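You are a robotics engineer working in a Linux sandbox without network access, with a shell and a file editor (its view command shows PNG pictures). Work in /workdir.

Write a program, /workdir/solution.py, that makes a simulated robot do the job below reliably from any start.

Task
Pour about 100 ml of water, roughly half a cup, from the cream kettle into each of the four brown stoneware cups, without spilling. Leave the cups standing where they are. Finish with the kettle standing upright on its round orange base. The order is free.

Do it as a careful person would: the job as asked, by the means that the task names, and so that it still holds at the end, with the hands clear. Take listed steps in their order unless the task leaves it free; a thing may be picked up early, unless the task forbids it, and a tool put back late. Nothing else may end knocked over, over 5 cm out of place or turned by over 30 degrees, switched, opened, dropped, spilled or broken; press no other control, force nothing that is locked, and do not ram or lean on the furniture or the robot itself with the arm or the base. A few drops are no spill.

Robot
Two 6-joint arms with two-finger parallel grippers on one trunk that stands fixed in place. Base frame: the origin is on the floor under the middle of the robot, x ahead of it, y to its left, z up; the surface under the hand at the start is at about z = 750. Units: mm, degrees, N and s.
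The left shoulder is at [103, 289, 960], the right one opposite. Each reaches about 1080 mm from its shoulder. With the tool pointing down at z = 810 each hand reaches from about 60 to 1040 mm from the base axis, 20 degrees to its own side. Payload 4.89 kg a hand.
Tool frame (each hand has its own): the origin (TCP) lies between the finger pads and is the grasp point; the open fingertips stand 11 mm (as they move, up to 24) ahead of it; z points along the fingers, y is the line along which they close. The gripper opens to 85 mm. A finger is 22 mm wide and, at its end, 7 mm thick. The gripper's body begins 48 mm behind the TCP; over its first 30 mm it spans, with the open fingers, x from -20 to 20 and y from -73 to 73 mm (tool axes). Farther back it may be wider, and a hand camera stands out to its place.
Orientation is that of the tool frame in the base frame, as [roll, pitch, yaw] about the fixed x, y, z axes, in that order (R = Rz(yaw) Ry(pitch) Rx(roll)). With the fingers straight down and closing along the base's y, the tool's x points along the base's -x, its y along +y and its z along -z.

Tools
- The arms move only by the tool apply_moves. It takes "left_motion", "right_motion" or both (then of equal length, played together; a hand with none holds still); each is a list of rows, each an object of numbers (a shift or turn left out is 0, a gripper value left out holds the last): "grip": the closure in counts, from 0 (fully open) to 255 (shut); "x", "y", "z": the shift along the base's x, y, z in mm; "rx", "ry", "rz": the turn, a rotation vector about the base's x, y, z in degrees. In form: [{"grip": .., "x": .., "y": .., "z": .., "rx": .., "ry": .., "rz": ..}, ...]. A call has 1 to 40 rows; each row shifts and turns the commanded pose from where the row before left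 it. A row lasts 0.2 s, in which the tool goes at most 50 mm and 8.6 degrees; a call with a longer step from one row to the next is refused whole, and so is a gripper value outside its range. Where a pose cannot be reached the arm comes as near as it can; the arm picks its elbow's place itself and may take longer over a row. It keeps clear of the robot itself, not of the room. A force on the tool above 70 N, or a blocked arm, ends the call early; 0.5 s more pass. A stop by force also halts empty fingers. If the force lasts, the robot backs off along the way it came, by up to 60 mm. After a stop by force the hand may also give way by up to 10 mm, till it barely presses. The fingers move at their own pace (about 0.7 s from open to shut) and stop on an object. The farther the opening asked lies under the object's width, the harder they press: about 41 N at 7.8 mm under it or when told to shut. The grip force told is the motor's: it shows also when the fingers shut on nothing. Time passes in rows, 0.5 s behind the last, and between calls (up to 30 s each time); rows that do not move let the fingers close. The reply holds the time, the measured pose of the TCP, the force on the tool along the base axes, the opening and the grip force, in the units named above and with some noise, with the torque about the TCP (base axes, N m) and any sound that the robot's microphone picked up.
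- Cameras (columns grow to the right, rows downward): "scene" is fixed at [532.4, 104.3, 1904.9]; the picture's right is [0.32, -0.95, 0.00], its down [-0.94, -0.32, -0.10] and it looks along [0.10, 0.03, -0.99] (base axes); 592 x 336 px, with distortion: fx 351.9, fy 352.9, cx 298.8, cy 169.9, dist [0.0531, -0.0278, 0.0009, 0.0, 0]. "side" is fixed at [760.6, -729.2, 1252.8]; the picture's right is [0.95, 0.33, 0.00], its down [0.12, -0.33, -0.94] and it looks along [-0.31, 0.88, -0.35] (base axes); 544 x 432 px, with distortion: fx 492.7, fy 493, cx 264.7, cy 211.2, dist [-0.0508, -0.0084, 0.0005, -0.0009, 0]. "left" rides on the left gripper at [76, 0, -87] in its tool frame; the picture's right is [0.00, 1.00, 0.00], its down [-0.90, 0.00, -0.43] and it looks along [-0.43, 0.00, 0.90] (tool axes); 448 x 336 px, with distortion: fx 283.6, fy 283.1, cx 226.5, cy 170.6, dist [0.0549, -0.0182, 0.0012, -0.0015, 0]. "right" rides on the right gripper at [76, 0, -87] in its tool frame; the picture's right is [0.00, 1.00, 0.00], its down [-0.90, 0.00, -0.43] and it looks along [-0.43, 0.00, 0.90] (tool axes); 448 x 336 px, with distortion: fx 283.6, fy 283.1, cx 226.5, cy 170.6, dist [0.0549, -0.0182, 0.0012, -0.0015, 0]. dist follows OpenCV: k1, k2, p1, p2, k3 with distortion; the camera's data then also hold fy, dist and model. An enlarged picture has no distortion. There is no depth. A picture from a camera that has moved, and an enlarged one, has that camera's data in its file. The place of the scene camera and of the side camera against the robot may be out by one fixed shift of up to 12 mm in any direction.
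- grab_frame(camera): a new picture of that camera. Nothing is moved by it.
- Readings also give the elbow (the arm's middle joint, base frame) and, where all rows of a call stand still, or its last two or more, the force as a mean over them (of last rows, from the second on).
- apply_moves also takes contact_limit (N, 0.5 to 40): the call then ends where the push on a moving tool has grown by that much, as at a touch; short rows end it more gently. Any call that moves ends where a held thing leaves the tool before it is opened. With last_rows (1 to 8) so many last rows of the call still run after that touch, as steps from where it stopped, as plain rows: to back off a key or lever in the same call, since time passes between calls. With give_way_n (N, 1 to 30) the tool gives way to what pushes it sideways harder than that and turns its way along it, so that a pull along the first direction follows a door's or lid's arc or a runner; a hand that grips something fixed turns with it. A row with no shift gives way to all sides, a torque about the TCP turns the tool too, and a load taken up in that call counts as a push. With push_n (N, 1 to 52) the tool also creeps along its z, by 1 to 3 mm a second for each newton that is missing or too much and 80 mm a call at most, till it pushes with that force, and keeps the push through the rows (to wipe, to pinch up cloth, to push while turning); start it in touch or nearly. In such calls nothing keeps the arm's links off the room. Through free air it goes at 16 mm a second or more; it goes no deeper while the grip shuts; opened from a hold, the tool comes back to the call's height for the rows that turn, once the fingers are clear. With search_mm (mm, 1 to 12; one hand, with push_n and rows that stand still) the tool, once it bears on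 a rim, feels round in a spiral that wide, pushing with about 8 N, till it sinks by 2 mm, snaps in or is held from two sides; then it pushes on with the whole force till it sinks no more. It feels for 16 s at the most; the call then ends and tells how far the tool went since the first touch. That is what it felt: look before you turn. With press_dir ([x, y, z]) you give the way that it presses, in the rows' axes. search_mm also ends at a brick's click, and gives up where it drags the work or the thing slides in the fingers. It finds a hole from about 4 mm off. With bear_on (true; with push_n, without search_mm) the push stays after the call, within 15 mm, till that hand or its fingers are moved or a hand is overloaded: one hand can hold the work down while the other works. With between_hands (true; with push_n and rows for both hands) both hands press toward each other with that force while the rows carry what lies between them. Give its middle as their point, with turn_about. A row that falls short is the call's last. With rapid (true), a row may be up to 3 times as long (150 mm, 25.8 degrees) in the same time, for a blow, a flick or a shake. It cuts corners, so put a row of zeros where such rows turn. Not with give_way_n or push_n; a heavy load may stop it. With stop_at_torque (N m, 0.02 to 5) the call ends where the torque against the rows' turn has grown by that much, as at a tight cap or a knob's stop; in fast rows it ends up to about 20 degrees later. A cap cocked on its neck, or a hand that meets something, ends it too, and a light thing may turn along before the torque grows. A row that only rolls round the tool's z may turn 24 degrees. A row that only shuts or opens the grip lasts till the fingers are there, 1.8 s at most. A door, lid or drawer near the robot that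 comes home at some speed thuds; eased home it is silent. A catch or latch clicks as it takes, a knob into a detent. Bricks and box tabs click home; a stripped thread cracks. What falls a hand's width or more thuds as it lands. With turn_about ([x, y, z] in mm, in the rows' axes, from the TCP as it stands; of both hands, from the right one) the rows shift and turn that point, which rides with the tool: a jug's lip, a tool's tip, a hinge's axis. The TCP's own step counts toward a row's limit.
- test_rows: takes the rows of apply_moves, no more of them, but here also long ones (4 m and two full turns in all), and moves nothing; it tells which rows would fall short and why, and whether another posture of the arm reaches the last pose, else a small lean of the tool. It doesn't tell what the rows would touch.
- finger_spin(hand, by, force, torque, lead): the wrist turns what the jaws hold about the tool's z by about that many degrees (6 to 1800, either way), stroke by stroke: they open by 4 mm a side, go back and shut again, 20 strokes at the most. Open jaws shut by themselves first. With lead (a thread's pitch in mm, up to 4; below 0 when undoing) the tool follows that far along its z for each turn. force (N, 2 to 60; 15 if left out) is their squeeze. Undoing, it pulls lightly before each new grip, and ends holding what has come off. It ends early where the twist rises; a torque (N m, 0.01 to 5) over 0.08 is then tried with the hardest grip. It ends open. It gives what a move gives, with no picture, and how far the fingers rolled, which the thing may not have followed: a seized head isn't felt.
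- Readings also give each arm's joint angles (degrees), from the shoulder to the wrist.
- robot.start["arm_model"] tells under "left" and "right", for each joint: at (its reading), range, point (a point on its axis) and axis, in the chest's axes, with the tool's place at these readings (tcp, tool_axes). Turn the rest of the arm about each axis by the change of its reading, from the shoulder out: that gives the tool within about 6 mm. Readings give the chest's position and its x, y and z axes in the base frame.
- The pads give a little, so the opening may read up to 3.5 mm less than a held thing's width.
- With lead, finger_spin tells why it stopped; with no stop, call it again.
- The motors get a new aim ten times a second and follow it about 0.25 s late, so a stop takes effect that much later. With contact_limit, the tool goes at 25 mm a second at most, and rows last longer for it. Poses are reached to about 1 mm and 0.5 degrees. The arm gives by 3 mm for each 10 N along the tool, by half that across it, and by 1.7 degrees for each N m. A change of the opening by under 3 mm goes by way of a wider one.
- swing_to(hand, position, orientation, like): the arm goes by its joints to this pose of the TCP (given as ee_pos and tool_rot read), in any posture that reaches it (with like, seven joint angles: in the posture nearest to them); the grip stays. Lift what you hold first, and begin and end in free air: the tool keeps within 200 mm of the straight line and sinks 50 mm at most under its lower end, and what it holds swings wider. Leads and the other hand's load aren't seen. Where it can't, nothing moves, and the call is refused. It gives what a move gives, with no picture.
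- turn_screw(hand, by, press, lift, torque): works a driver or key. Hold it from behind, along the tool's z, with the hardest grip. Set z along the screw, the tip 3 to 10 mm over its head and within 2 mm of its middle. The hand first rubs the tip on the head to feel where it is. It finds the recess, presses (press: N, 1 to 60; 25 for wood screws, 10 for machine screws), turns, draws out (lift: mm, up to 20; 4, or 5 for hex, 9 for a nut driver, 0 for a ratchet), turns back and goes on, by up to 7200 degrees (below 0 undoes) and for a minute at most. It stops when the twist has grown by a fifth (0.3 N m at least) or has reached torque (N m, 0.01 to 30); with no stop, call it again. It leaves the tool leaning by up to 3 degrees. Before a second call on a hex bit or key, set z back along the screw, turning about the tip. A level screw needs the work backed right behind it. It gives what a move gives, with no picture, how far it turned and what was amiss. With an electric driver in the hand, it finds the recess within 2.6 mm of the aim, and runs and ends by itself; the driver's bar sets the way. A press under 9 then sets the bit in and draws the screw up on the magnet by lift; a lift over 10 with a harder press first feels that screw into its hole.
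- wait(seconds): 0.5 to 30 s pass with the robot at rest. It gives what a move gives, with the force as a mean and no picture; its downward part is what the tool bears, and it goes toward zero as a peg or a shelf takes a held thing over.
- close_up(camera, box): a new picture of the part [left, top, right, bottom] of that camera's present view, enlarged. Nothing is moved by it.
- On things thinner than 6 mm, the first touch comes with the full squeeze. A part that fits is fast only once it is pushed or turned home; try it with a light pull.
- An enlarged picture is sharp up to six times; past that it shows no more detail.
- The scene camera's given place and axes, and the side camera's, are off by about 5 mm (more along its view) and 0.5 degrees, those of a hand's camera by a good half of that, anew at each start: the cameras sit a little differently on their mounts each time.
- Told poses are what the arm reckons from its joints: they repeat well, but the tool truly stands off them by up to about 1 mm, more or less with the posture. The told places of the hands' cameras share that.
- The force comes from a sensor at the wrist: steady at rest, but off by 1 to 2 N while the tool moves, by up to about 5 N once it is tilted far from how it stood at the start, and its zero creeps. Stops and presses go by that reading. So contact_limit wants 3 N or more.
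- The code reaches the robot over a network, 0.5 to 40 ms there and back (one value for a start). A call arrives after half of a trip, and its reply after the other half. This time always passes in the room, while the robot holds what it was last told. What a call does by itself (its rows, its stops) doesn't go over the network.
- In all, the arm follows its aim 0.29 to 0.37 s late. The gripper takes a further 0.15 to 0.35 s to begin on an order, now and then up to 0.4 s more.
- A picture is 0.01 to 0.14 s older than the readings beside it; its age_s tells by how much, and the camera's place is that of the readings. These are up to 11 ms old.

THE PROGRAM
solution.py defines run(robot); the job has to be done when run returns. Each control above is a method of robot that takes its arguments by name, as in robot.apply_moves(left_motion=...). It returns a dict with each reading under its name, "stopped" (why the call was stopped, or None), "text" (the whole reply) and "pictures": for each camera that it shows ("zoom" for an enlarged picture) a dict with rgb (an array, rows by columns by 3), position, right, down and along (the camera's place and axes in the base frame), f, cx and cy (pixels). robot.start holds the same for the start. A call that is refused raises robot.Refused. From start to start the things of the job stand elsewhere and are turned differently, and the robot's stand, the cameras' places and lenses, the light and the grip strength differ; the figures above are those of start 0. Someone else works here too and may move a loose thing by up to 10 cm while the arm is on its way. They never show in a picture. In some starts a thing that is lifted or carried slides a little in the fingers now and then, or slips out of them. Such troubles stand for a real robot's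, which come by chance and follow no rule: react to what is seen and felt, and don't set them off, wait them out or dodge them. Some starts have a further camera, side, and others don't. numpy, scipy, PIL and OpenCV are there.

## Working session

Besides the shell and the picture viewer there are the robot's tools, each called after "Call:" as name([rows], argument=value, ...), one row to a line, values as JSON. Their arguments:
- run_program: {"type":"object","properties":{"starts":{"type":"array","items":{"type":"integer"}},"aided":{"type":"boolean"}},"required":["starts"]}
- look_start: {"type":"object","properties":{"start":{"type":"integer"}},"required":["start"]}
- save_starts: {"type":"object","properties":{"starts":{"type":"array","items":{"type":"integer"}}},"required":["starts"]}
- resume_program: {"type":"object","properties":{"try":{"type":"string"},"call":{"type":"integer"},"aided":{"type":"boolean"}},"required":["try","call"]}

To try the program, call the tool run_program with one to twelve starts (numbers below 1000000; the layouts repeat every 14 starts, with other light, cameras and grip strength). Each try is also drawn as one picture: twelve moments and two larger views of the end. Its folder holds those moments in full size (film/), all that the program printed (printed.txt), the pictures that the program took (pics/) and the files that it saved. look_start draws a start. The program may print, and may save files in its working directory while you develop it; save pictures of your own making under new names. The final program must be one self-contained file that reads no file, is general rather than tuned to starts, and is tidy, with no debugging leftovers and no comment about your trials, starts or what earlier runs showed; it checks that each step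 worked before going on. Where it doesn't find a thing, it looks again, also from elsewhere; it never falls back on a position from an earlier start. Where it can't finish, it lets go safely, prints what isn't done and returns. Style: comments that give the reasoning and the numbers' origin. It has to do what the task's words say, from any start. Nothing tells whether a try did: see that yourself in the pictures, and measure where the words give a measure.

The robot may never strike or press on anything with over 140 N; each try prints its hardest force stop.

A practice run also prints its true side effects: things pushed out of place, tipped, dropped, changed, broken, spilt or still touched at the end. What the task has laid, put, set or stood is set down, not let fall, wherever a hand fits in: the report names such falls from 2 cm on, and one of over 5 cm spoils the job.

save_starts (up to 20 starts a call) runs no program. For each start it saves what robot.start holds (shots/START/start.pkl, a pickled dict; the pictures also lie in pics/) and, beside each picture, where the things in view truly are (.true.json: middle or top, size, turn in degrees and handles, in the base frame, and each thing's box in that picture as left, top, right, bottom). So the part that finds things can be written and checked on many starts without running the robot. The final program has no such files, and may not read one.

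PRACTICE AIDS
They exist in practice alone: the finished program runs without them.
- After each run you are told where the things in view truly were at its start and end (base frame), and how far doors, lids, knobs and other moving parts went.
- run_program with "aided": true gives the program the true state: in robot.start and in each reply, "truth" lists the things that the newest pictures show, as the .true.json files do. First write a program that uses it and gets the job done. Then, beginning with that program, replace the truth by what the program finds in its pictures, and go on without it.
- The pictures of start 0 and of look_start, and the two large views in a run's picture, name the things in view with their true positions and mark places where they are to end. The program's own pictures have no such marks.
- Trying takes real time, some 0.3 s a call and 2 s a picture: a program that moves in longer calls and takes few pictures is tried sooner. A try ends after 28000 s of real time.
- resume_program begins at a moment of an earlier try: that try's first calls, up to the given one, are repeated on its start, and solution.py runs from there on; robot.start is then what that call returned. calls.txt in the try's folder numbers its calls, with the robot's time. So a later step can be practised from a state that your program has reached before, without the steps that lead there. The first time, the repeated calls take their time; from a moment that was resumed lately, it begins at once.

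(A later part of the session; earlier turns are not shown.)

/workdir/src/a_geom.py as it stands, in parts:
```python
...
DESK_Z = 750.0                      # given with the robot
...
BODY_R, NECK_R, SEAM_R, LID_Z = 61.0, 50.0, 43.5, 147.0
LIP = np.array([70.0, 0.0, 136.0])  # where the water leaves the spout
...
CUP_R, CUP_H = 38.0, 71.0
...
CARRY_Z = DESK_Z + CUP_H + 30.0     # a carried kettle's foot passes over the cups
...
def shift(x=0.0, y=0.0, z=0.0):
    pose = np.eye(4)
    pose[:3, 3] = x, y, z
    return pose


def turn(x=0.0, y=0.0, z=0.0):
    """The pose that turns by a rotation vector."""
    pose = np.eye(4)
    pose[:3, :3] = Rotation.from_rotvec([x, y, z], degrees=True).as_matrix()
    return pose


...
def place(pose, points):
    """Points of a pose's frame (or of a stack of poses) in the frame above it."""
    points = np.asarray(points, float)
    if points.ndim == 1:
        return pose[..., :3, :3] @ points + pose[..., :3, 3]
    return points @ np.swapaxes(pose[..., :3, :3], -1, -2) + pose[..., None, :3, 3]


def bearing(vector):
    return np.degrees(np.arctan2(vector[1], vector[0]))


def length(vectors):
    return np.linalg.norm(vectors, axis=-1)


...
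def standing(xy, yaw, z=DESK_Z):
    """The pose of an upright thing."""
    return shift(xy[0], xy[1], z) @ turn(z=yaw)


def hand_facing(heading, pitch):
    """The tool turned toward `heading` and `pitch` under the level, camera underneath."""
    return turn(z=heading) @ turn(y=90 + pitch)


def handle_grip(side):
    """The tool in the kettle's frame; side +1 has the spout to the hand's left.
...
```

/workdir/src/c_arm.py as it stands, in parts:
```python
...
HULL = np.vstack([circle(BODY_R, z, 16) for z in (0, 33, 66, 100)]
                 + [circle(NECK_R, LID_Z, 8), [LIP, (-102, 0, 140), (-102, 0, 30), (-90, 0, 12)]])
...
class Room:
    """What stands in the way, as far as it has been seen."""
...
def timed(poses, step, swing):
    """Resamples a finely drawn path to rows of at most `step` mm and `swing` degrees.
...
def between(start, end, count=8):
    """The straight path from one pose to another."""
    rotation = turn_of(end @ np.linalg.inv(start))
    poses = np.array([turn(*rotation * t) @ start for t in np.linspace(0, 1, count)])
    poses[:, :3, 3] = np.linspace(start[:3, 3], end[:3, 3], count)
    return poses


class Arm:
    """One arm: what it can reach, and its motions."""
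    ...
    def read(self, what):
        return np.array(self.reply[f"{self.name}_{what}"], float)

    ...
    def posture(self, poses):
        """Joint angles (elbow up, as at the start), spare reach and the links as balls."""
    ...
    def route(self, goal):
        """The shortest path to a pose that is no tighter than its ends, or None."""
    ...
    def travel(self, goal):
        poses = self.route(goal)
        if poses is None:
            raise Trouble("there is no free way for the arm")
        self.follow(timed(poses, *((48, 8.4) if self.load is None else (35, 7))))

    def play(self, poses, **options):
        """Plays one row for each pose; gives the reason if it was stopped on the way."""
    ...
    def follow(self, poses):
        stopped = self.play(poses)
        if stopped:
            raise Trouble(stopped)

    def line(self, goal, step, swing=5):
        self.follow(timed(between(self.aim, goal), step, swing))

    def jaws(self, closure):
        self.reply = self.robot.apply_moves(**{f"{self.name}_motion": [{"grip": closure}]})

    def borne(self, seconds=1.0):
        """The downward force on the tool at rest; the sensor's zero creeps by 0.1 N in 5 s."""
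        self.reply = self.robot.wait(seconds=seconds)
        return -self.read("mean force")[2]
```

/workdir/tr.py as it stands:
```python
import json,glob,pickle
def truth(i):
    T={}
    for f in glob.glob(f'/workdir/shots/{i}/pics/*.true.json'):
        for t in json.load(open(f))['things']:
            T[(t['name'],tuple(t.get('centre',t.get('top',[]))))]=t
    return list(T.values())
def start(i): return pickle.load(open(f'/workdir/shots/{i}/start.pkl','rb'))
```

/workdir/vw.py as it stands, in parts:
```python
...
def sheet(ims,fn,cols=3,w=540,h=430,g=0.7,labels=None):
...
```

View /workdir/v/b.png

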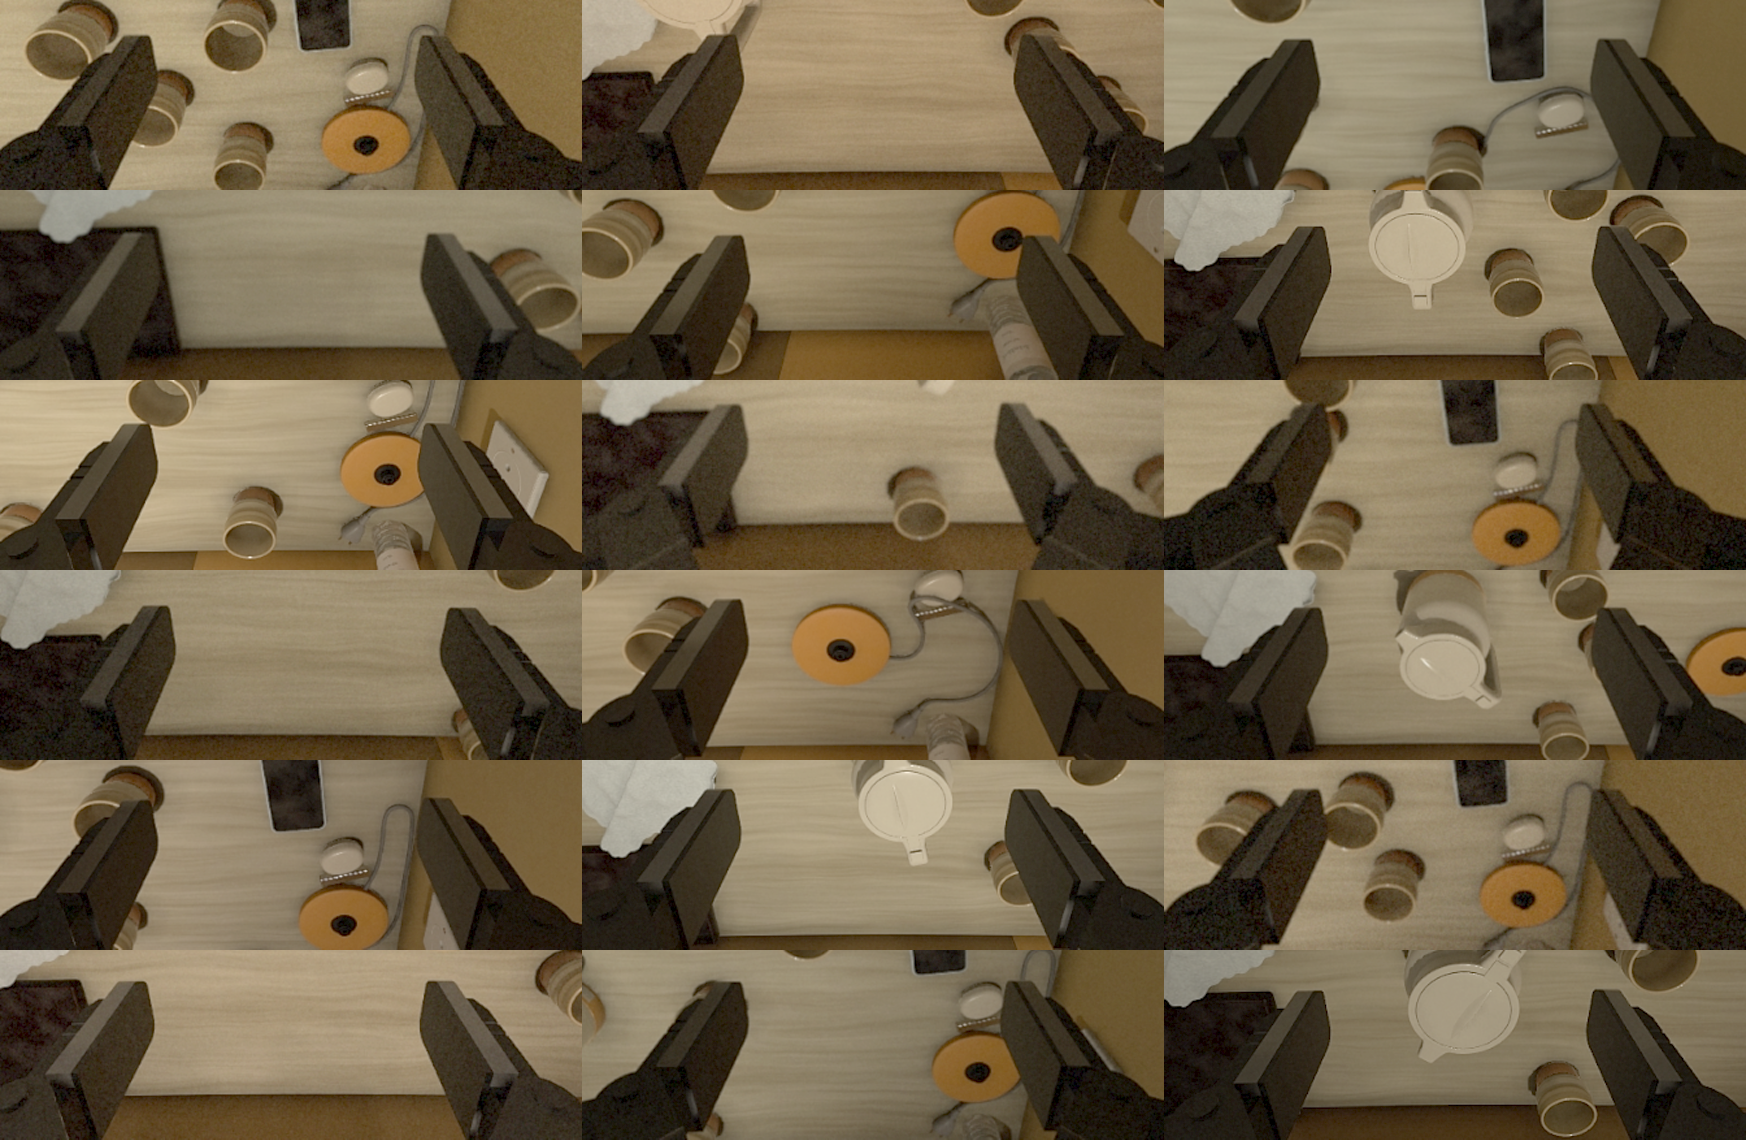

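```bash
cd /workdir; cat > src/d_plan.py <<'E'
# ---------------------------------------------------------------- planning

LENS = np.array([76.0, 0.0, -87.0])     # the hand's camera in the tool's frame
AMPLE = 30.0                            # more room to spare than this is no better
BACK_OFF = shift(z=-55)                 # along the tool, till the fingers are out of the loop


def aiming(tool, target, down, aside, height):
    """The tool moved so that its camera, at `height`, has the target in that direction."""
    way = np.radians(bearing(tool[:, 2]) + aside)
    reach = (height - target[2]) / np.tan(np.radians(down))
    lens = target[0] - reach * np.cos(way), target[1] - reach * np.sin(way), height
    return shift(*(lens - place(tool, LENS))) @ tool


def best(arm, options):
    """Of (margin, first tool pose, result), the results that can be played, best first.

    Room to spare counts most; then how far the hand has to go and its wrist to turn.
    """
    roll = arm.posture(arm.aim[None])[0][0, 5]

    def merit(option):
        margin, pose, _ = option
        return (min(margin, AMPLE) - 0.08 * abs(arm.posture(pose[None])[0][0, 5] - roll)
                - 0.01 * length(pose[:3, 3] - arm.aim[:3, 3]))

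    return [option[2] for option in sorted(options, key=merit, reverse=True) if option[0] > 0]


def views(arm, side, target):
    """Poses from which the loaded hand's camera sees a point, past the kettle's handle."""
    poses = [aiming(standing((0, 0), yaw) @ np.linalg.inv(arm.load), target, 36, -19 * side, height)
             for yaw in range(0, 360, 15) for height in (CARRY_Z + 105, CARRY_Z + 150)]
    return best(arm, [(arm.margin([pose], arm.load) - 0.1 * (pose[2, 3] - poses[0][2, 3]), pose, pose)
                      for pose in poses])


def pouring(cup, heading, tilt):
    """The kettle's pose as it pours toward `heading`, with its lip as low as is safe."""
    short = 12.0        # a gentle stream lands about this far ahead of the lip
    sin, cos = np.sin(np.radians(tilt)), np.cos(np.radians(tilt))
    over_desk = 16 + LIP[2] * cos - (LIP[0] - BODY_R) * sin     # the foot stays 16 up
    over_cup = CUP_H + max(24, (3 + (CUP_R - short) * cos) / sin)    # the belly 12 off the rim
    return (standing(cup, heading) @ shift(-short, 0, max(over_desk, over_cup))
            @ turn(y=tilt) @ shift(*-LIP))


def lowering(cup, heading, tilt):
    """The kettle's way down to a cup, from where its foot is above the other cups."""
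    high = pouring(cup, heading, tilt - 8)
    high[2, 3] += CARRY_Z - place(high, HULL)[:, 2].min()
    return between(high, pouring(cup, heading, tilt), 5)


def pour_options(arm, load, cup, first, last):
    """The headings for a pour between two tilts."""
    cups, options = arm.room.cups, []
    arm.room.cups = [other for other in cups if other is not cup]
    for heading in range(0, 360, 6):
        kettle = [*lowering(cup, heading, first),
                  *(pouring(cup, heading, tilt) for tilt in np.linspace(first, last, 5))]
        poses = kettle @ np.linalg.inv(load)
        # The foot is close to the desk by design, so that gap does not rank headings.
        margin = arm.margin(poses, load, low=False) if arm.margin(poses, load) > 0 else -1
        options.append((margin, poses[0], heading))
    arm.room.cups = cups
    return options


def handling_margin(arm, kettle, load):
    """Room to spare for taking up or leaving the kettle at a pose."""
    tool, stands = kettle @ np.linalg.inv(load), arm.room.kettle
    arm.room.kettle = None
    margin = min(arm.margin([tool, tool @ BACK_OFF, shift(z=70) @ tool @ BACK_OFF]),
                 arm.margin(between(tool, shift(z=CARRY_Z - kettle[2, 3]) @ tool, 3), load, low=False)
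                 + 5)
    arm.room.kettle = stands
    return margin


def stand_options(arm, load, spot, height):
    """The kettle's poses for standing it on a spot."""
    kettles = [standing(spot, yaw, height) for yaw in range(0, 360, 6)]
    return [(handling_margin(arm, kettle, load), kettle @ np.linalg.inv(load), kettle)
            for kettle in kettles]


E
cat > src/x_aided.py <<'E'
import pickle
def project(p,P):
    d=np.asarray(P,float)-p['position']; z=d@p['along']; x=d@p['right']/z; y=d@p['down']/z
    if 'dist' in p:
        k1,k2,p1,p2,k3=p['dist']; r=x*x+y*y; g=1+k1*r+k2*r*r+k3*r**3
        x,y=x*g+2*p1*x*y+p2*(r+2*x*x), y*g+p1*(r+2*y*y)+2*p2*x*y
    return np.stack([p['f']*x+p['cx'],p.get('fy',p['f'])*y+p['cy']],-1)
OUT=[]
def run(robot):
    try: run2(robot)
    finally: pickle.dump(OUT,open('e.pkl','wb'))
def run2(robot):
    def keep(tag,rep,c):
        p=dict(rep['pictures'][c]); p['tag']=tag; p['rep']={a:v for a,v in rep.items() if a!='pictures'}; OUT.append(p); return p
    def frame(c,tag): return keep(tag,robot.grab_frame(camera=c),c)
    def zoom(c,ref,P,rad,tag):
        u=project(ref,P); r=rad*ref['f']/((np.asarray(P)-ref['position'])@ref['along']); H,W=ref['rgb'].shape[:2]
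        box=[max(0,u[0]-r),max(0,u[1]-r),min(W,u[0]+r),min(H,u[1]+r)]
        return keep(tag,robot.close_up(camera=c,box=[int(b) for b in box]),'zoom')
    th=lambda p,n:[t for t in p['rep']['truth'] if t['name']==n]
    def state(p):
        k=th(p,'electric kettle'); K=a.pose()@L
        print(p['tag'],a.reply['time_s'],'w',a.read('grip_width'),a.read('grip_force'),'F',a.read('wrist_force'),'T',a.read('torque'),'model',place(K,(-16,0,73.5)).round(1),round(bearing(-K[:,0]),1),'true',[(x['centre'],x['yaw'],x['tilt']) for x in k])
    a,b=Arm(robot,'left'),Arm(robot,'right'); room=Room(997,597); a.room=b.room=room
    b.line(shift(330,-480,1100)@hand_facing(0,90),48); a.line(shift(360,330,1080)@hand_facing(0,90),48)
    S=frame('scene','scene'); frame('left','fingers')
    k=th(S,'electric kettle')[0]; K=standing(k['centre'],k['yaw']+180)@shift(16)
    ph=th(S,'mobile phone')[0]['centre']; room.far_wall+=ph[0]-563; room.left_wall+=ph[1]-429
    room.cups=[np.array(c['centre'][:2]) for c in th(S,'stoneware cup')]; base=[np.array(t['top']) for t in th(S,'kettle base') if 'top' in t][0]
    zoom('scene',S,place(K,(0,0,LID_Z)),120,'s_kettle'); zoom('scene',S,base,100,'s_base')
    for c in room.cups: zoom('scene',S,(*c,821),90,'s_cup')
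    side=max((1,-1),key=lambda s:handling_margin(a,K,np.linalg.inv(handle_grip(s)))); G=handle_grip(side); L=np.linalg.inv(G)
    room.kettle=K; hd=bearing((K@G)[:,2])
    look=aiming(hand_facing(hd,65),place(K,(-15,0,LID_Z)),50,0,DESK_Z+LID_Z+165)
    print('side',side,a.margin([look])); a.travel(look); p=frame('left','k_look'); zoom('left',p,place(K,(-15,0,LID_Z)),80,'k_lookz')
    k=th(p,'electric kettle')[0]; K=standing(k['centre'],k['yaw']+180)@shift(16); room.kettle=None
    a.jaws(160); a.line(K@G@BACK_OFF,30); p=frame('left','k_pre'); state(p)
    k=th(p,'electric kettle')[0]; K2=standing(k['centre'],k['yaw']+180)@shift(16)
    if length(K2[:2,3]-K[:2,3])>3: print('moved'); return
    a.line(K@G,12); a.jaws(255); print(a.borne()); state(frame('left','grip'))
    a.load=L; a.line(shift(z=CARRY_Z-DESK_Z)@a.aim,15); print(a.borne()); state(frame('left','lift'))
    t=41.
    for cup in sorted(room.cups,key=lambda c:-length(c-a.foot[:2])):
        V=views(a,side,(*cup,821))[0]; a.travel(V); p=frame('left','c_look'); state(p); z=zoom('left',p,(*cup,821),48,'c_0')
        tc=[np.array(c['centre'][:2]) for c in th(p,'stoneware cup')]; print(cup,min(length(c-cup) for c in tc))
        h=best(a,pour_options(a,L,cup,t-6,t+8))[0]; print('heading',h)
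        low=lowering(cup,h,t-6)@G; a.travel(low[0]); a.follow(timed(low,25,3)); z=zoom('scene',S,(*cup,821),140,'s_pour'); state(z)
        tc=[np.array(c['centre'][:2]) for c in th(z,'stoneware cup')]; print(cup,tc)
        a.follow([pouring(cup,h,x)@G for x in [*np.linspace(t-6,t-1,5)[1:],*np.linspace(t-1,t+7,17)[1:],*[t+7]*10]]); print('tilt',t+7,np.degrees(np.arccos((a.pose()@L)[2,2])))
        state(zoom('scene',S,(*cup,821),140,'s_pour2'))
        a.follow(timed(np.array([*(pouring(cup,h,x)@G for x in np.linspace(t+7,t-6,6)),*low[::-1]]),25,3))
        a.travel(V); zoom('left',p,(*cup,821),48,f'c_{t+7}'); print(a.borne()); t+=7
    V=views(a,side,base)[0]; a.travel(V); p=frame('left','b_look'); state(p); zoom('left',p,base,80,'b_lookz'); print(base,th(p,'kettle base'))
    K=best(a,stand_options(a,L,base,766))[0]
    a.travel(shift(z=CARRY_Z-766)@K@G); state(frame('left','b_high'))
    a.line(shift(z=22)@K@G,20); state(frame('left','b_low'))
    print(a.play(timed(between(a.aim,shift(z=-4)@K@G),2,5),contact_limit=10), a.pose()[2,3]-(K@G)[2,3]); state(frame('left','b_down'))
    a.jaws(160); state(frame('left','b_open')); a.line(a.aim@BACK_OFF,12); state(frame('left','b_out')); a.line(shift(z=80)@a.aim,30); zoom('scene',S,base+[0,0,100],140,'s_end')
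E
cat src/a_geom.py src/c_arm.py src/d_plan.py src/x_aided.py > solution.py
cat > t1.py <<'E'
exec(open('src/a_geom.py').read()+open('src/c_arm.py').read()+open('src/d_plan.py').read())
from tr import *
import time
class R: pass
def lay(i):
    T=truth(i); g=lambda n:[t for t in T if t['name']==n]
    k=g('electric kettle')[0]; K=standing(k['centre'],k['yaw']+180)@shift(16)
    ph=g('mobile phone')[0]['centre']
    return K,[np.array(c['centre'][:2]) for c in g('stoneware cup')],[np.array(b['top'][:2]) for b in g('kettle base') if 'top' in b][0],997+ph[0]-563,597+ph[1]-429
if __name__=='__main__':
  for i in range(14):
    r=R(); r.start=start(i); K,cups,base,fw,lw=lay(i); room=Room(fw,lw); room.cups=cups
    a=Arm(r,'left'); a.room=room
    for s in(1,-1):
        G=handle_grip(s); L=np.linalg.inv(G); a.load=None; t0=time.time()
        m=handling_margin(a,K,L); o=f'{i} {s:2d} grasp {m:5.0f}'
        def go(T):
            P=a.route(T); a.aim=T
            return 'NONE' if P is None else len(timed(P,35,7))
        if m>0:
            a.aim=shift(360,330,1080)@hand_facing(0,90); room.kettle=K
            look=aiming(hand_facing(bearing((K@G)[:,2]),65),place(K,(-15,0,LID_Z)),50,0,DESK_Z+LID_Z+165); o+=f' look {a.margin([look]):.0f} [{go(look)}]'; room.kettle=None
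            a.aim=shift(z=100)@K@G
        else: a.aim=standing((500,0),90*s,CARRY_Z)@G
        a.load=L; t=41
        for cup in sorted(room.cups,key=lambda c:-length(c-a.foot[:2])):
            V=views(a,s,(*cup,821))[0]; o+=f' | v{a.margin([V],L):.0f} [{go(V)}]'
            op=pour_options(a,L,cup,t-6,t+9); hs=best(a,op)
            if hs: o+=f' p{[x[0] for x in op if x[2]==hs[0]][0]:.0f} [{go(lowering(cup,hs[0],t-6)[0]@G)}]'
            else: o+=' NOPOUR'
            a.aim=V; t+=7
        V=views(a,s,(*base,766))[0]; o+=f' | base v{a.margin([V],L):.0f} [{go(V)}]'
        k=best(a,stand_options(a,L,base,766))[0]; o+=f' {handling_margin(a,k,L):.0f} [{go(shift(z=85)@k@G)}]'
        print(o,round(time.time()-t0,1))
E
python3 t1.py
```

```text
0  1 grasp  -169 | v71 [16] p39 [11] | v71 [7] p31 [10] | v92 [7] p112 [11] | v54 [8] p18 [12] | base v77 [9] 31 [10] 0.5
0 -1 grasp    60 look 73 [19] | v71 [16] p45 [10] | v71 [7] p29 [17] | v58 [6] p42 [18] | v36 [8] p54 [12] | base v71 [8] 32 [13] 0.5
1  1 grasp    68 look 73 [17] | v71 [14] p42 [10] | v112 [9] p45 [11] | v72 [10] p36 [11] | v58 [8] p47 [11] | base v72 [13] 34 [10] 0.5
1 -1 grasp   -37 | v112 [12] p37 [12] | v71 [10] p34 [10] | v58 [9] p42 [10] | v58 [9] p42 [12] | base v71 [13] 27 [11] 0.5
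2  1 grasp  -152 | v71 [15] p7 [12] | v71 [8] p52 [10] | v58 [8] p38 [12] | v58 [7] p108 [13] | base v87 [12] 32 [11] 0.5
2 -1 grasp     9 look 73 [18] | v58 [12] p29 [19] | v71 [8] p24 [13] | v33 [7] p37 [10] | v58 [7] p29 [20] | base v71 [16] 32 [13] 0.5
3  1 grasp    59 look 73 [15] | v72 [7] p39 [13] | v71 [13] p30 [13] | v71 [11] p52 [11] | v58 [7] p41 [10] | base v113 [12] 32 [11] 0.5
3 -1 grasp    68 look 73 [20] | v77 [10] p39 [19] | v51 [14] p61 [11] | v58 [11] p34 [12] | v36 [8] p43 [13] | base v72 [13] 32 [10] 0.5
4  1 grasp   -23 | v71 [16] p23 [14] | v71 [8] p57 [11] | v71 [8] p30 [11] | v58 [6] p34 [13] | base v87 [11] 32 [11] 0.5
4 -1 grasp    60 look 73 [14] | v56 [13] p30 [13] | v33 [7] p59 [11] | v52 [8] p32 [11] | v45 [8] p38 [13] | base v71 [11] 32 [13] 0.5
5  1 grasp  -225 | v71 [15] p34 [11] | v58 [8] p40 [10] | v33 [7] p62 [12] | v58 [8] p94 [12] | base v127 [10] 31 [12] 0.5
5 -1 grasp     3 look 73 [19] | v80 [7] p34 [11] | v71 [9] p60 [11] | v43 [7] p30 [12] | v58 [8] p31 [12] | base v71 [11] 44 [10] 0.5
6  1 grasp  -108 | v125 [19] p16 [12] | v71 [9] p49 [10] | v58 [9] p31 [10] | v58 [7] p82 [12] | base v87 [12] 29 [11] 0.5
6 -1 grasp    51 look 73 [16] | v35 [13] p38 [13] | v58 [9] p58 [11] | v57 [12] p63 [12] | v37 [6] p27 [13] | base v73 [13] 32 [13] 0.5
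7  1 grasp    37 look 73 [18] | v37 [18] p41 [11] | v71 [9] p70 [10] | v58 [7] p36 [29] | v46 [10] p38 [12] | base v87 [12] 28 [11] 0.5
7 -1 grasp    64 look 72 [17] | v30 [16] p37 [11] | v58 [10] p32 [22] | v71 [7] p52 [11] | v58 [9] p126 [10] | base v39 [15] 32 [11] 0.5
8  1 grasp     8 look 67 [21] | v60 [19] p53 [10] | v43 [9] p30 [10] | v67 [10] p119 [11] | v36 [10] p32 [12] | base v87 [10] 32 [11] 0.5
8 -1 grasp    27 look 42 [19] | v60 [10] p44 [11] | v58 [10] p43 [11] | v58 [11] p42 [10] | v71 [11] p48 [12] | base v78 [12] 32 [10] 0.5
9  1 grasp     3 look 33 [20] | v58 [9] p29 [11] | v38 [12] p31 [17] | v44 [11] p60 [11] | v29 [6] p34 [26] | base v87 [14] 32 [11] 0.5
9 -1 grasp     0 look -40 [21] | v44 [6] p30 [24] | v55 [6] p34 [12] | v75 [10] p31 [11] | v71 [7] p74 [11] | base v39 [12] 32 [11] 0.5
10  1 grasp  -393 | v71 [14] p58 [10] | v58 [8] p39 [12] | v71 [11] p64 [11] | v36 [8] p38 [13] | base v87 [11] 32 [11] 0.5
10 -1 grasp   -18 | v122 [10] p40 [12] | v78 [7] p43 [10] | v58 [10] p37 [14] | v69 [10] p46 [11] | base v71 [15] 27 [10] 0.5
11  1 grasp  -170 | v71 [9] p74 [11] | v83 [12] p51 [10] | v71 [9] p62 [11] | v35 [8] p19 [12] | base v87 [11] 32 [11] 0.5
11 -1 grasp    68 look 73 [19] | v58 [9] p31 [10] | v65 [12] p55 [11] | v58 [9] p35 [12] | v32 [10] p29 [12] | base v71 [12] 32 [13] 0.5
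12  1 grasp   -31 | v71 [16] p32 [11] | v71 [8] p66 [10] | v129 [7] p35 [12] | v58 [9] p96 [12] | base v87 [15] 32 [11] 0.4
12 -1 grasp   -16 | v68 [15] p31 [11] | v58 [7] p35 [11] | v50 [7] p30 [11] | v58 [11] p32 [11] | base v91 [17] 32 [10] 0.4
13  1 grasp    67 look 73 [18] | v56 [14] p39 [10] | v58 [6] p88 [10] | v58 [13] p130 [11] | v30 [10] p35 [13] | base v87 [12] 32 [11] 0.4
13 -1 grasp   -51 | v105 [13] p22 [10] | v58 [7] p35 [10] | v58 [14] p30 [12] | v55 [10] p30 [11] | base v85 [14] 32 [13] 0.5
```

Call:
run_program(starts=[1,3], aided=true)

```text
start 1: the program ran to its end; ended at 132 s after 86 calls; force stops 0; side effects: none; picture: runs/007_start1/film.png
truly, at the start (base frame, mm): electric kettle middle [520.0, -122.0, 824.0], turned -77.0 degrees; stoneware cup middle [717.0, 133.0, 785.0], turned -149.0 degrees; stoneware cup middle [892.0, 122.0, 785.0], turned -138.0 degrees; stoneware cup middle [811.0, 355.0, 785.0], turned 163.0 degrees; stoneware cup middle [525.0, 175.0, 785.0], turned -61.0 degrees; kettle base top [947.0, 296.0, 766.0], turned -89.0 degrees; kettle lid button middle [532.0, -177.0, 898.0], slid to -0.0 (shut 0.0, open 3.0); kettle lid middle [516.0, -106.0, 896.0], turned to 0.0 degrees (shut 0.0, open 80.0); kettle switch middle [533.0, -183.0, 765.0], turned to -0.0 degrees (shut 0.0, open 14.0); mobile phone middle [613.0, 429.0, 755.0], turned -84.0 degrees; desk light switch rocker middle [130.0, 584.0, 1143.0], turned to 7.0 degrees (shut -7.0, open 7.0); cleaning cloth middle [695.0, -411.0, 755.0], its own corners [[547.0, -362.0, 751.0], [683.0, -545.0, 751.0], [825.0, -464.0, 775.0], [694.0, -292.0, 773.0]], 66% lying open; earbud case lid middle [732.0, 496.0, 770.0], turned to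 -0.0 degrees (shut 0.0, open 100.0); earbud case middle [732.0, 496.0, 757.0], turned -66.0 degrees
truly, at the end (base frame, mm): electric kettle middle [949.0, 280.0, 840.0], turned -77.0 degrees; stoneware cup middle [717.0, 133.0, 785.0], turned -149.0 degrees; stoneware cup middle [892.0, 122.0, 785.0], turned -138.0 degrees; stoneware cup middle [811.0, 355.0, 785.0], turned 163.0 degrees; stoneware cup middle [525.0, 175.0, 785.0], turned -61.0 degrees; kettle lid button middle [962.0, 225.0, 914.0], slid to -0.0 (shut 0.0, open 3.0); kettle lid middle [945.0, 296.0, 912.0], turned to 0.0 degrees (shut 0.0, open 80.0); kettle switch middle [963.0, 219.0, 781.0], turned to 0.0 degrees (shut 0.0, open 14.0); kettle base middle [947.0, 296.0, 764.0], turned -89.0 degrees; bottle cap middle [1000.0, 523.0, 924.0], turned -52.0 degrees; water bottle middle [1000.0, 523.0, 839.0], turned -52.0 degrees; kettle plug middle [929.0, 511.0, 761.0], turned -124.0 degrees; kettle cord middle [796.0, 486.0, 753.0]; lipstick middle [775.0, 503.0, 755.0], turned -74.0 degrees; earbud case lid middle [732.0, 496.0, 770.0], turned to -0.0 degrees (shut 0.0, open 100.0); earbud case middle [732.0, 496.0, 757.0], turned -66.0 degrees
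truly, parts that move: kettle lid button slides from 0 (shut) to 3 (open) mm: -0 at the start, -0 to -0 on the way, -0 at the end; kettle lid turns from 0 (shut) to 80 (open) degrees: 0 at the start, 0 to 0 on the way, 0 at the end; kettle switch turns from 0 (shut) to 14 (open) degrees: -0 at the start, -0 to -0 on the way, 0 at the end; desk light switch rocker turns from -7 (shut) to 7 (open) degrees: 7 at the start, 7 to 7 on the way, 7 at the end; earbud case lid turns from 0 (shut) to 100 (open) degrees: -0 at the start, -0 to -0 on the way, -0 at the end
.1] T [-0.17 -0.12 -0.19] model [908.  298.8 878.9] -29.9 true [([908.0, 296.0, 878.0], -28.0, 56)]
10.42
c_look 70.8 w 14.8 34.8 F [-1.5  1.1 -9.6] T [-0.86 -0.69 -0.2 ] model [524.5 164.5 970.5] -44.7 true [([523.0, 163.0, 969.0], -44.0, 2)]
[717. 133.] 0.0
heading 126
s_pour 76.1 w 14.8 34.6 F [ -3.3   0.2 -10. ] T [-0.26 -0.17 -0.06] model [784.   39.6 871.6] -53.6 true [([783.0, 37.0, 871.0], -52.0, 50)]
[717. 133.] [array([717., 133.]), array([892., 122.]), array([811., 355.]), array([525., 175.])]
tilt 62.0 61.70703792772215
s_pour2 82.8 w 14.4 35.1 F [-2.9 -0.4 -9. ] T [-0.01  0.07  0.03] model [779.9  46.5 891. ] -53.7 true [([779.0, 44.0, 890.0], -51.0, 63)]
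9.01
c_look 93.5 w 14.8 34.7 F [-1.9  0.8 -8.9] T [-0.8  -0.69 -0.2 ] model [388.3 233.8 925.1] -44.7 true [([387.0, 232.0, 924.0], -44.0, 1)]
[525. 175.] 0.0
heading 120
s_pour 98.8 w 14.4 34.9 F [-3.3 -0.3 -8.8] T [-0.12  0.03  0.03] model [580.7  78.4 880.6] -59.8 true [([579.0, 76.0, 880.0], -58.0, 57)]
[525. 175.] [array([717., 133.]), array([892., 122.]), array([811., 355.]), array([525., 175.])]
tilt 69.0 68.79677544886286
s_pour2 105.5 w 14.4 34.6 F [-3.5 -0.3 -8.3] T [0.1  0.07 0.1 ] model [576.  88. 902.] -59.7 true [([575.0, 86.0, 902.0], -57.0, 70)]
8.16
b_look 116.4 w 14.8 35.0 F [-1.4  0.6 -8.8] T [-0.54 -0.81 -0.18] model [696.8 228.7 969.8] -30.2 true [([696.0, 227.0, 969.0], -29.0, 1)]
[947. 296. 766.] [{'name': 'kettle base', 'top': [947.0, 296.0, 766.0], 'size': [124.0, 124.0], 'yaw': -89.0}, {'name': 'kettle base', 'centre': [947.0, 296.0, 764.0], 'size': [138.0, 138.0, 29.0], 'yaw': -89.0, 'tilt': 0, 'foot_top_z': [750.0, 779.0]}]
b_high 119.8 w 14.8 34.7 F [-2.1 -0.4 -7.8] T [-0.77 -0.25 -0.09] model [950.8 280.2 923.6] -77.9 true [([948.0, 280.0, 922.0], -77.0, 2)]
b_low 121.9 w 14.8 34.6 F [-2.3  0.4 -8.2] T [-0.82 -0.22 -0.11] model [950.8 280.8 860.4] -78.0 true [([948.0, 280.0, 859.0], -77.0, 2)]
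stopped in row 17 (left hand): the force on the tool changed by as much as was asked; the commanded pose now lies on the row's line, as far along as the tool got 0.0
b_down 125.8 w 14.8 35.2 F [-1.5 -1.8 -3.5] T [-0.52 -0.4  -0.16] model [950.9 280.5 840.9] -78.3 true [([949.0, 280.0, 840.0], -77.0, 0)]
b_open 127.9 w 31.2 0.0 F [-2.4  0.   0.9] T [ 0.01 -0.11 -0.07] model [950.8 280.4 841.4] -78.2 true [([949.0, 280.0, 840.0], -77.0, 0)]
b_out 130.2 w 31.2 0.0 F [-2.3  0.5  1.4] T [-0.02 -0.04 -0.12] model [908.6 271.4 874.5] -77.7 true [([949.0, 280.0, 840.0], -77.0, 0)]

start 3: the program ran to its end; ended at 135 s after 86 calls; force stops 0; side effects: none; picture: runs/007_start3/film.png
truly, at the start (base frame, mm): electric kettle middle [589.0, 10.0, 824.0], turned -23.0 degrees; stoneware cup middle [884.0, 352.0, 785.0], turned -14.0 degrees; stoneware cup middle [911.0, -11.0, 785.0], turned 96.0 degrees; stoneware cup middle [652.0, 258.0, 785.0], turned -129.0 degrees; stoneware cup middle [478.0, 262.0, 785.0], turned 145.0 degrees; kettle base top [812.0, 555.0, 766.0], turned -90.0 degrees; kettle lid middle [574.0, 17.0, 896.0], turned to 0.0 degrees (shut 0.0, open 80.0); kettle lid button middle [641.0, -11.0, 898.0], slid to -0.0 (shut 0.0, open 3.0); kettle switch middle [646.0, -14.0, 765.0], turned to -0.0 degrees (shut 0.0, open 14.0); mobile phone middle [563.0, 479.0, 755.0], turned -84.0 degrees; earbud case lid middle [682.0, 546.0, 770.0], turned to -0.0 degrees (shut 0.0, open 100.0); earbud case middle [682.0, 546.0, 757.0], turned -66.0 degrees; lipstick middle [725.0, 553.0, 755.0], turned -74.0 degrees
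truly, at the end (base frame, mm): electric kettle middle [800.0, 567.0, 840.0], turned 147.0 degrees; stoneware cup middle [884.0, 352.0, 785.0], turned -14.0 degrees; stoneware cup middle [911.0, -11.0, 785.0], turned 96.0 degrees; stoneware cup middle [652.0, 258.0, 785.0], turned -129.0 degrees; stoneware cup middle [478.0, 262.0, 785.0], turned 145.0 degrees; kettle base top [812.0, 556.0, 766.0], turned -90.0 degrees; kettle lid button middle [753.0, 598.0, 914.0], slid to -0.0 (shut 0.0, open 3.0); kettle lid middle [814.0, 559.0, 912.0], turned to 0.0 degrees (shut 0.0, open 80.0); earbud case lid middle [682.0, 546.0, 770.0], turned to -0.0 degrees (shut 0.0, open 100.0); kettle switch middle [748.0, 601.0, 781.0], turned to 0.0 degrees (shut 0.0, open 14.0); earbud case middle [682.0, 546.0, 757.0], turned -66.0 degrees; lipstick middle [725.0, 553.0, 755.0], turned -74.0 degrees; bottle cap middle [950.0, 573.0, 924.0], turned -52.0 degrees; kettle base middle [812.0, 556.0, 764.0], turned -90.0 degrees; kettle cord middle [744.0, 615.0, 753.0]; mobile phone middle [563.0, 479.0, 755.0], turned -84.0 degrees
truly, parts that move: kettle lid turns from 0 (shut) to 80 (open) degrees: 0 at the start, 0 to 0 on the way, 0 at the end; kettle lid button slides from 0 (shut) to 3 (open) mm: -0 at the start, -0 to -0 on the way, -0 at the end; kettle switch turns from 0 (shut) to 14 (open) degrees: -0 at the start, -0 to -0 on the way, 0 at the end; earbud case lid turns from 0 (shut) to 100 (open) degrees: -0 at the start, -0 to -0 on the way, -0 at the end; desk light switch rocker turns from -7 (shut) to 7 (open) degrees: 7 at the start, 7 to 7 on the way, 7 at the end
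 [838.9 455.4 878.8] 114.3 true [([836.0, 457.0, 877.0], 113.0, 56)]
10.97
c_look 75.8 w 14.8 27.6 F [ -0.3  -0.7 -10.7] T [ 0.97 -0.13  0.08] model [564.4 138.1 925.5] 75.1 true [([562.0, 139.0, 920.0], 74.0, 6)]
[652. 258.] 0.0
heading 294
s_pour 81.5 w 14.8 27.3 F [ -4.5  -0.6 -10.5] T [ 0.19 -0.08 -0.29] model [605.7 362.5 872. ] 114.3 true [([603.0, 365.0, 869.0], 113.0, 50)]
[652. 258.] [array([884., 352.]), array([911., -11.]), array([652., 258.]), array([478., 262.])]
tilt 62.0 61.80314968118718
s_pour2 88.1 w 14.4 27.7 F [ -5.1   0.  -10.6] T [ 0.06 -0.22 -0.43] model [609.  355.5 891.4] 114.9 true [([606.0, 358.0, 890.0], 114.0, 63)]
9.56
c_look 98.5 w 14.8 27.9 F [-1.2 -0.6 -9.4] T [0.89 0.04 0.1 ] model [424.4 124.3 924.9] 90.3 true [([422.0, 124.0, 920.0], 89.0, 6)]
[478. 262.] 0.0
heading 312
s_pour 104.1 w 14.4 27.6 F [ -6.   -0.1 -10.2] T [ 0.14 -0.24 -0.56] model [403.3 344.9 881.5] 132.1 true [([400.0, 346.0, 879.0], 131.0, 57)]
[478. 262.] [array([884., 352.]), array([911., -11.]), array([652., 258.]), array([478., 262.])]
tilt 69.0 68.84096359385364
s_pour2 110.8 w 14.4 28.5 F [ -6.7  -0.2 -10. ] T [ 0.02 -0.32 -0.71] model [411.4 336.9 902.8] 132.3 true [([407.0, 339.0, 901.0], 131.0, 70)]
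8.44
b_look 122.1 w 14.8 28.1 F [-3.1 -0.4 -8.2] T [ 0.65  0.23 -0.04] model [744.6 304.  970.4] 120.1 true [([742.0, 303.0, 965.0], 119.0, 6)]
[812. 555. 766.] [{'name': 'kettle base', 'top': [812.0, 555.0, 766.0], 'size': [124.0, 124.0], 'yaw': -90.0}, {'name': 'kettle base', 'centre': [812.0, 555.0, 764.0], 'size': [138.0, 138.0, 29.0], 'yaw': -90.0, 'tilt': 0, 'foot_top_z': [750.0, 779.0]}]
b_high 125.1 w 14.8 27.8 F [-3.8 -0.7 -9.6] T [ 0.24  0.37 -0.25] model [796.3 558.9 923.3] 168.0 true [([797.0, 560.0, 915.0], 168.0, 10)]
b_low 127.2 w 14.8 28.1 F [-3.8 -0.1 -8.4] T [ 0.07  0.44 -0.24] model [796.5 559.  860.6] 168.0 true [([797.0, 560.0, 852.0], 168.0, 9)]
stopped in row 7 (left hand): the force on the tool changed by as much as was asked; the commanded pose now lies on the row's line, as far along as the tool got 18.200000000000045
b_down 129.1 w 14.4 27.9 F [-3.2 -0.7 -5.3] T [ 0.16  0.06 -0.23] model [797.4 558.7 859.2] 168.2 true [([798.0, 560.0, 851.0], 169.0, 8)]
b_open 130.4 w 31.2 0.0 F [-4.  -0.4  0.2] T [ 0.04 -0.4  -0.29] model [797.  558.6 857.9] 168.2 true [([800.0, 567.0, 840.0], 147.0, 0)]
b_out 132.7 w 31.2 0.0 F [-4.1 -1.1 -0.1] T [ 0.12 -0.4  -0.28] model [787.2 517.6 892.1] 168.3 true [([800.0, 567.0, 840.0], 147.0, 0)]
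```

```bash
cd /workdir; ls -la --time-style=full-iso runs/00[78]*/{solution.py,printed.txt}
```

```text
-rw-r--r-- 1 agent agent  4023 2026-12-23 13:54:55.415661356 +0000 runs/007_start1/printed.txt
-rw-r--r-- 1 agent agent 22928 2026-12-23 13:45:15.798284414 +0000 runs/007_start1/solution.py
-rw-r--r-- 1 agent agent  4033 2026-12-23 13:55:10.843662006 +0000 runs/007_start3/printed.txt
-rw-r--r-- 1 agent agent 22928 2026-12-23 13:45:15.895636912 +0000 runs/007_start3/solution.py
```

```bash
cd /workdir; grep -v '^\[\|^heading' runs/007_start3/printed.txt | head -19; grep -v '^\[\|^heading' runs/007_start1/printed.txt | head -9;  python3 -c "
import pickle;from vw import *
ims=[];lab=[]
for r in (1,3):
  o=pickle.load(open(f'runs/007_start{r}/e.pkl','rb'))
  for t in ['k_look','k_pre','grip','lift','c_look','b_look','b_high','b_low']:
    ims.append([p for p in o if p['tag']==t][0]['rgb'][::-1,::-1]);lab.append(t)
sheet(ims,'v/a.png',4,448,336,labels=lab)
"
```

```text
side -1 73.01974812381138
k_pre 14.1 w 31.5 0.1 F [ 0.2 -1.5 -2.3] T [-0.13  0.07 -0.16] model [604.9  48.8 858.9] -23.0 true [([589.0, 10.0, 824.0], -23.0, 0)]
2.01
grip 19.1 w 14.4 27.8 F [ 1.8 -2.3 -2.3] T [-0.1   0.32 -0.18] model [588.9   9.9 823.6] -23.1 true [([589.0, 11.0, 824.0], -23.0, 0)]
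16.2
lift 23.3 w 16.7 27.7 F [  0.3  -2.2 -15.9] T [-0.6  -0.93 -0.21] model [589.3  10.5 923.7] -23.2 true [([595.0, 17.0, 918.0], -28.0, 5)]
c_look 26.2 w 16.7 28.0 F [  0.4  -1.9 -14.8] T [-0.17 -1.06 -0.15] model [753.2 102.2 970.1] 0.0 true [([756.0, 111.0, 965.0], -5.0, 6)]
s_pour 33.0 w 15.2 27.7 F [ -3.2  -0.7 -12.6] T [ 0.59 -0.01 -0.06] model [886.2 104.8 869.7] 101.9 true [([881.0, 105.0, 868.0], 99.0, 37)]
tilt 48.0 47.66990587379552
s_pour2 39.7 w 14.8 27.7 F [ -4.   -0.3 -11.7] T [ 0.3  -0.09 -0.21] model [887.7 102.1 871.8] 102.4 true [([883.0, 102.0, 871.0], 99.0, 49)]
14.54
c_look 53.4 w 16.0 27.4 F [ -1.1  -0.7 -12. ] T [ 0.99 -0.34  0.08] model [796.5 232.9 924.7] 75.2 true [([790.0, 236.0, 921.0], 71.0, 4)]
s_pour 58.8 w 14.8 27.3 F [ -4.6  -0.1 -11.5] T [ 0.31 -0.04 -0.3 ] model [836.4 459.  871.5] 113.6 true [([834.0, 461.0, 869.0], 113.0, 43)]
tilt 55.0 54.850801909867194
s_pour2 65.5 w 14.8 27.5 F [ -4.9  -0.5 -11.1] T [ 0.13 -0.15 -0.34] model [838.9 455.4 878.8] 114.3 true [([836.0, 457.0, 877.0], 113.0, 56)]
10.97
c_look 75.8 w 14.8 27.6 F [ -0.3  -0.7 -10.7] T [ 0.97 -0.13  0.08] model [564.4 138.1 925.5] 75.1 true [([562.0, 139.0, 920.0], 74.0, 6)]
s_pour 81.5 w 14.8 27.3 F [ -4.5  -0.6 -10.5] T [ 0.19 -0.08 -0.29] model [605.7 362.5 872. ] 114.3 true [([603.0, 365.0, 869.0], 113.0, 50)]
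tilt 62.0 61.80314968118718
side 1 73.01974812381138
k_pre 12.2 w 31.9 0.2 F [-2.   0.3  1.5] T [-0.05 -0.01 -0.09] model [ 478.3 -131.2  858.1] -76.7 true [([520.0, -122.0, 824.0], -77.0, 0)]
-1.43
grip 17.4 w 14.4 34.5 F [-0.9 -0.5  1.1] T [ 0.1  -0.31 -0.47] model [ 519.4 -122.9  823. ] -76.8 true [([520.0, -122.0, 824.0], -77.0, 0)]
12.31
lift 22.5 w 15.2 34.5 F [ -2.1   0.3 -12.1] T [-1.2  -0.29 -0.11] model [ 520.1 -122.3  923.8] -76.9 true [([518.0, -123.0, 922.0], -75.0, 2)]
c_look 26.2 w 15.2 35.3 F [ -2.6   0.9 -12.4] T [-1.1  -0.9  -0.22] model [700.2 154.9 970. ] -45.0 true [([699.0, 153.0, 968.0], -44.0, 2)]
s_pour 32.0 w 14.8 34.8 F [ -2.9   0.3 -11.8] T [-0.6  -0.21 -0.02] model [928.3   9.4 870.1] -72.0 true [([927.0, 8.0, 869.0], -70.0, 36)]
tilt 48.0 48.067367803568025
```

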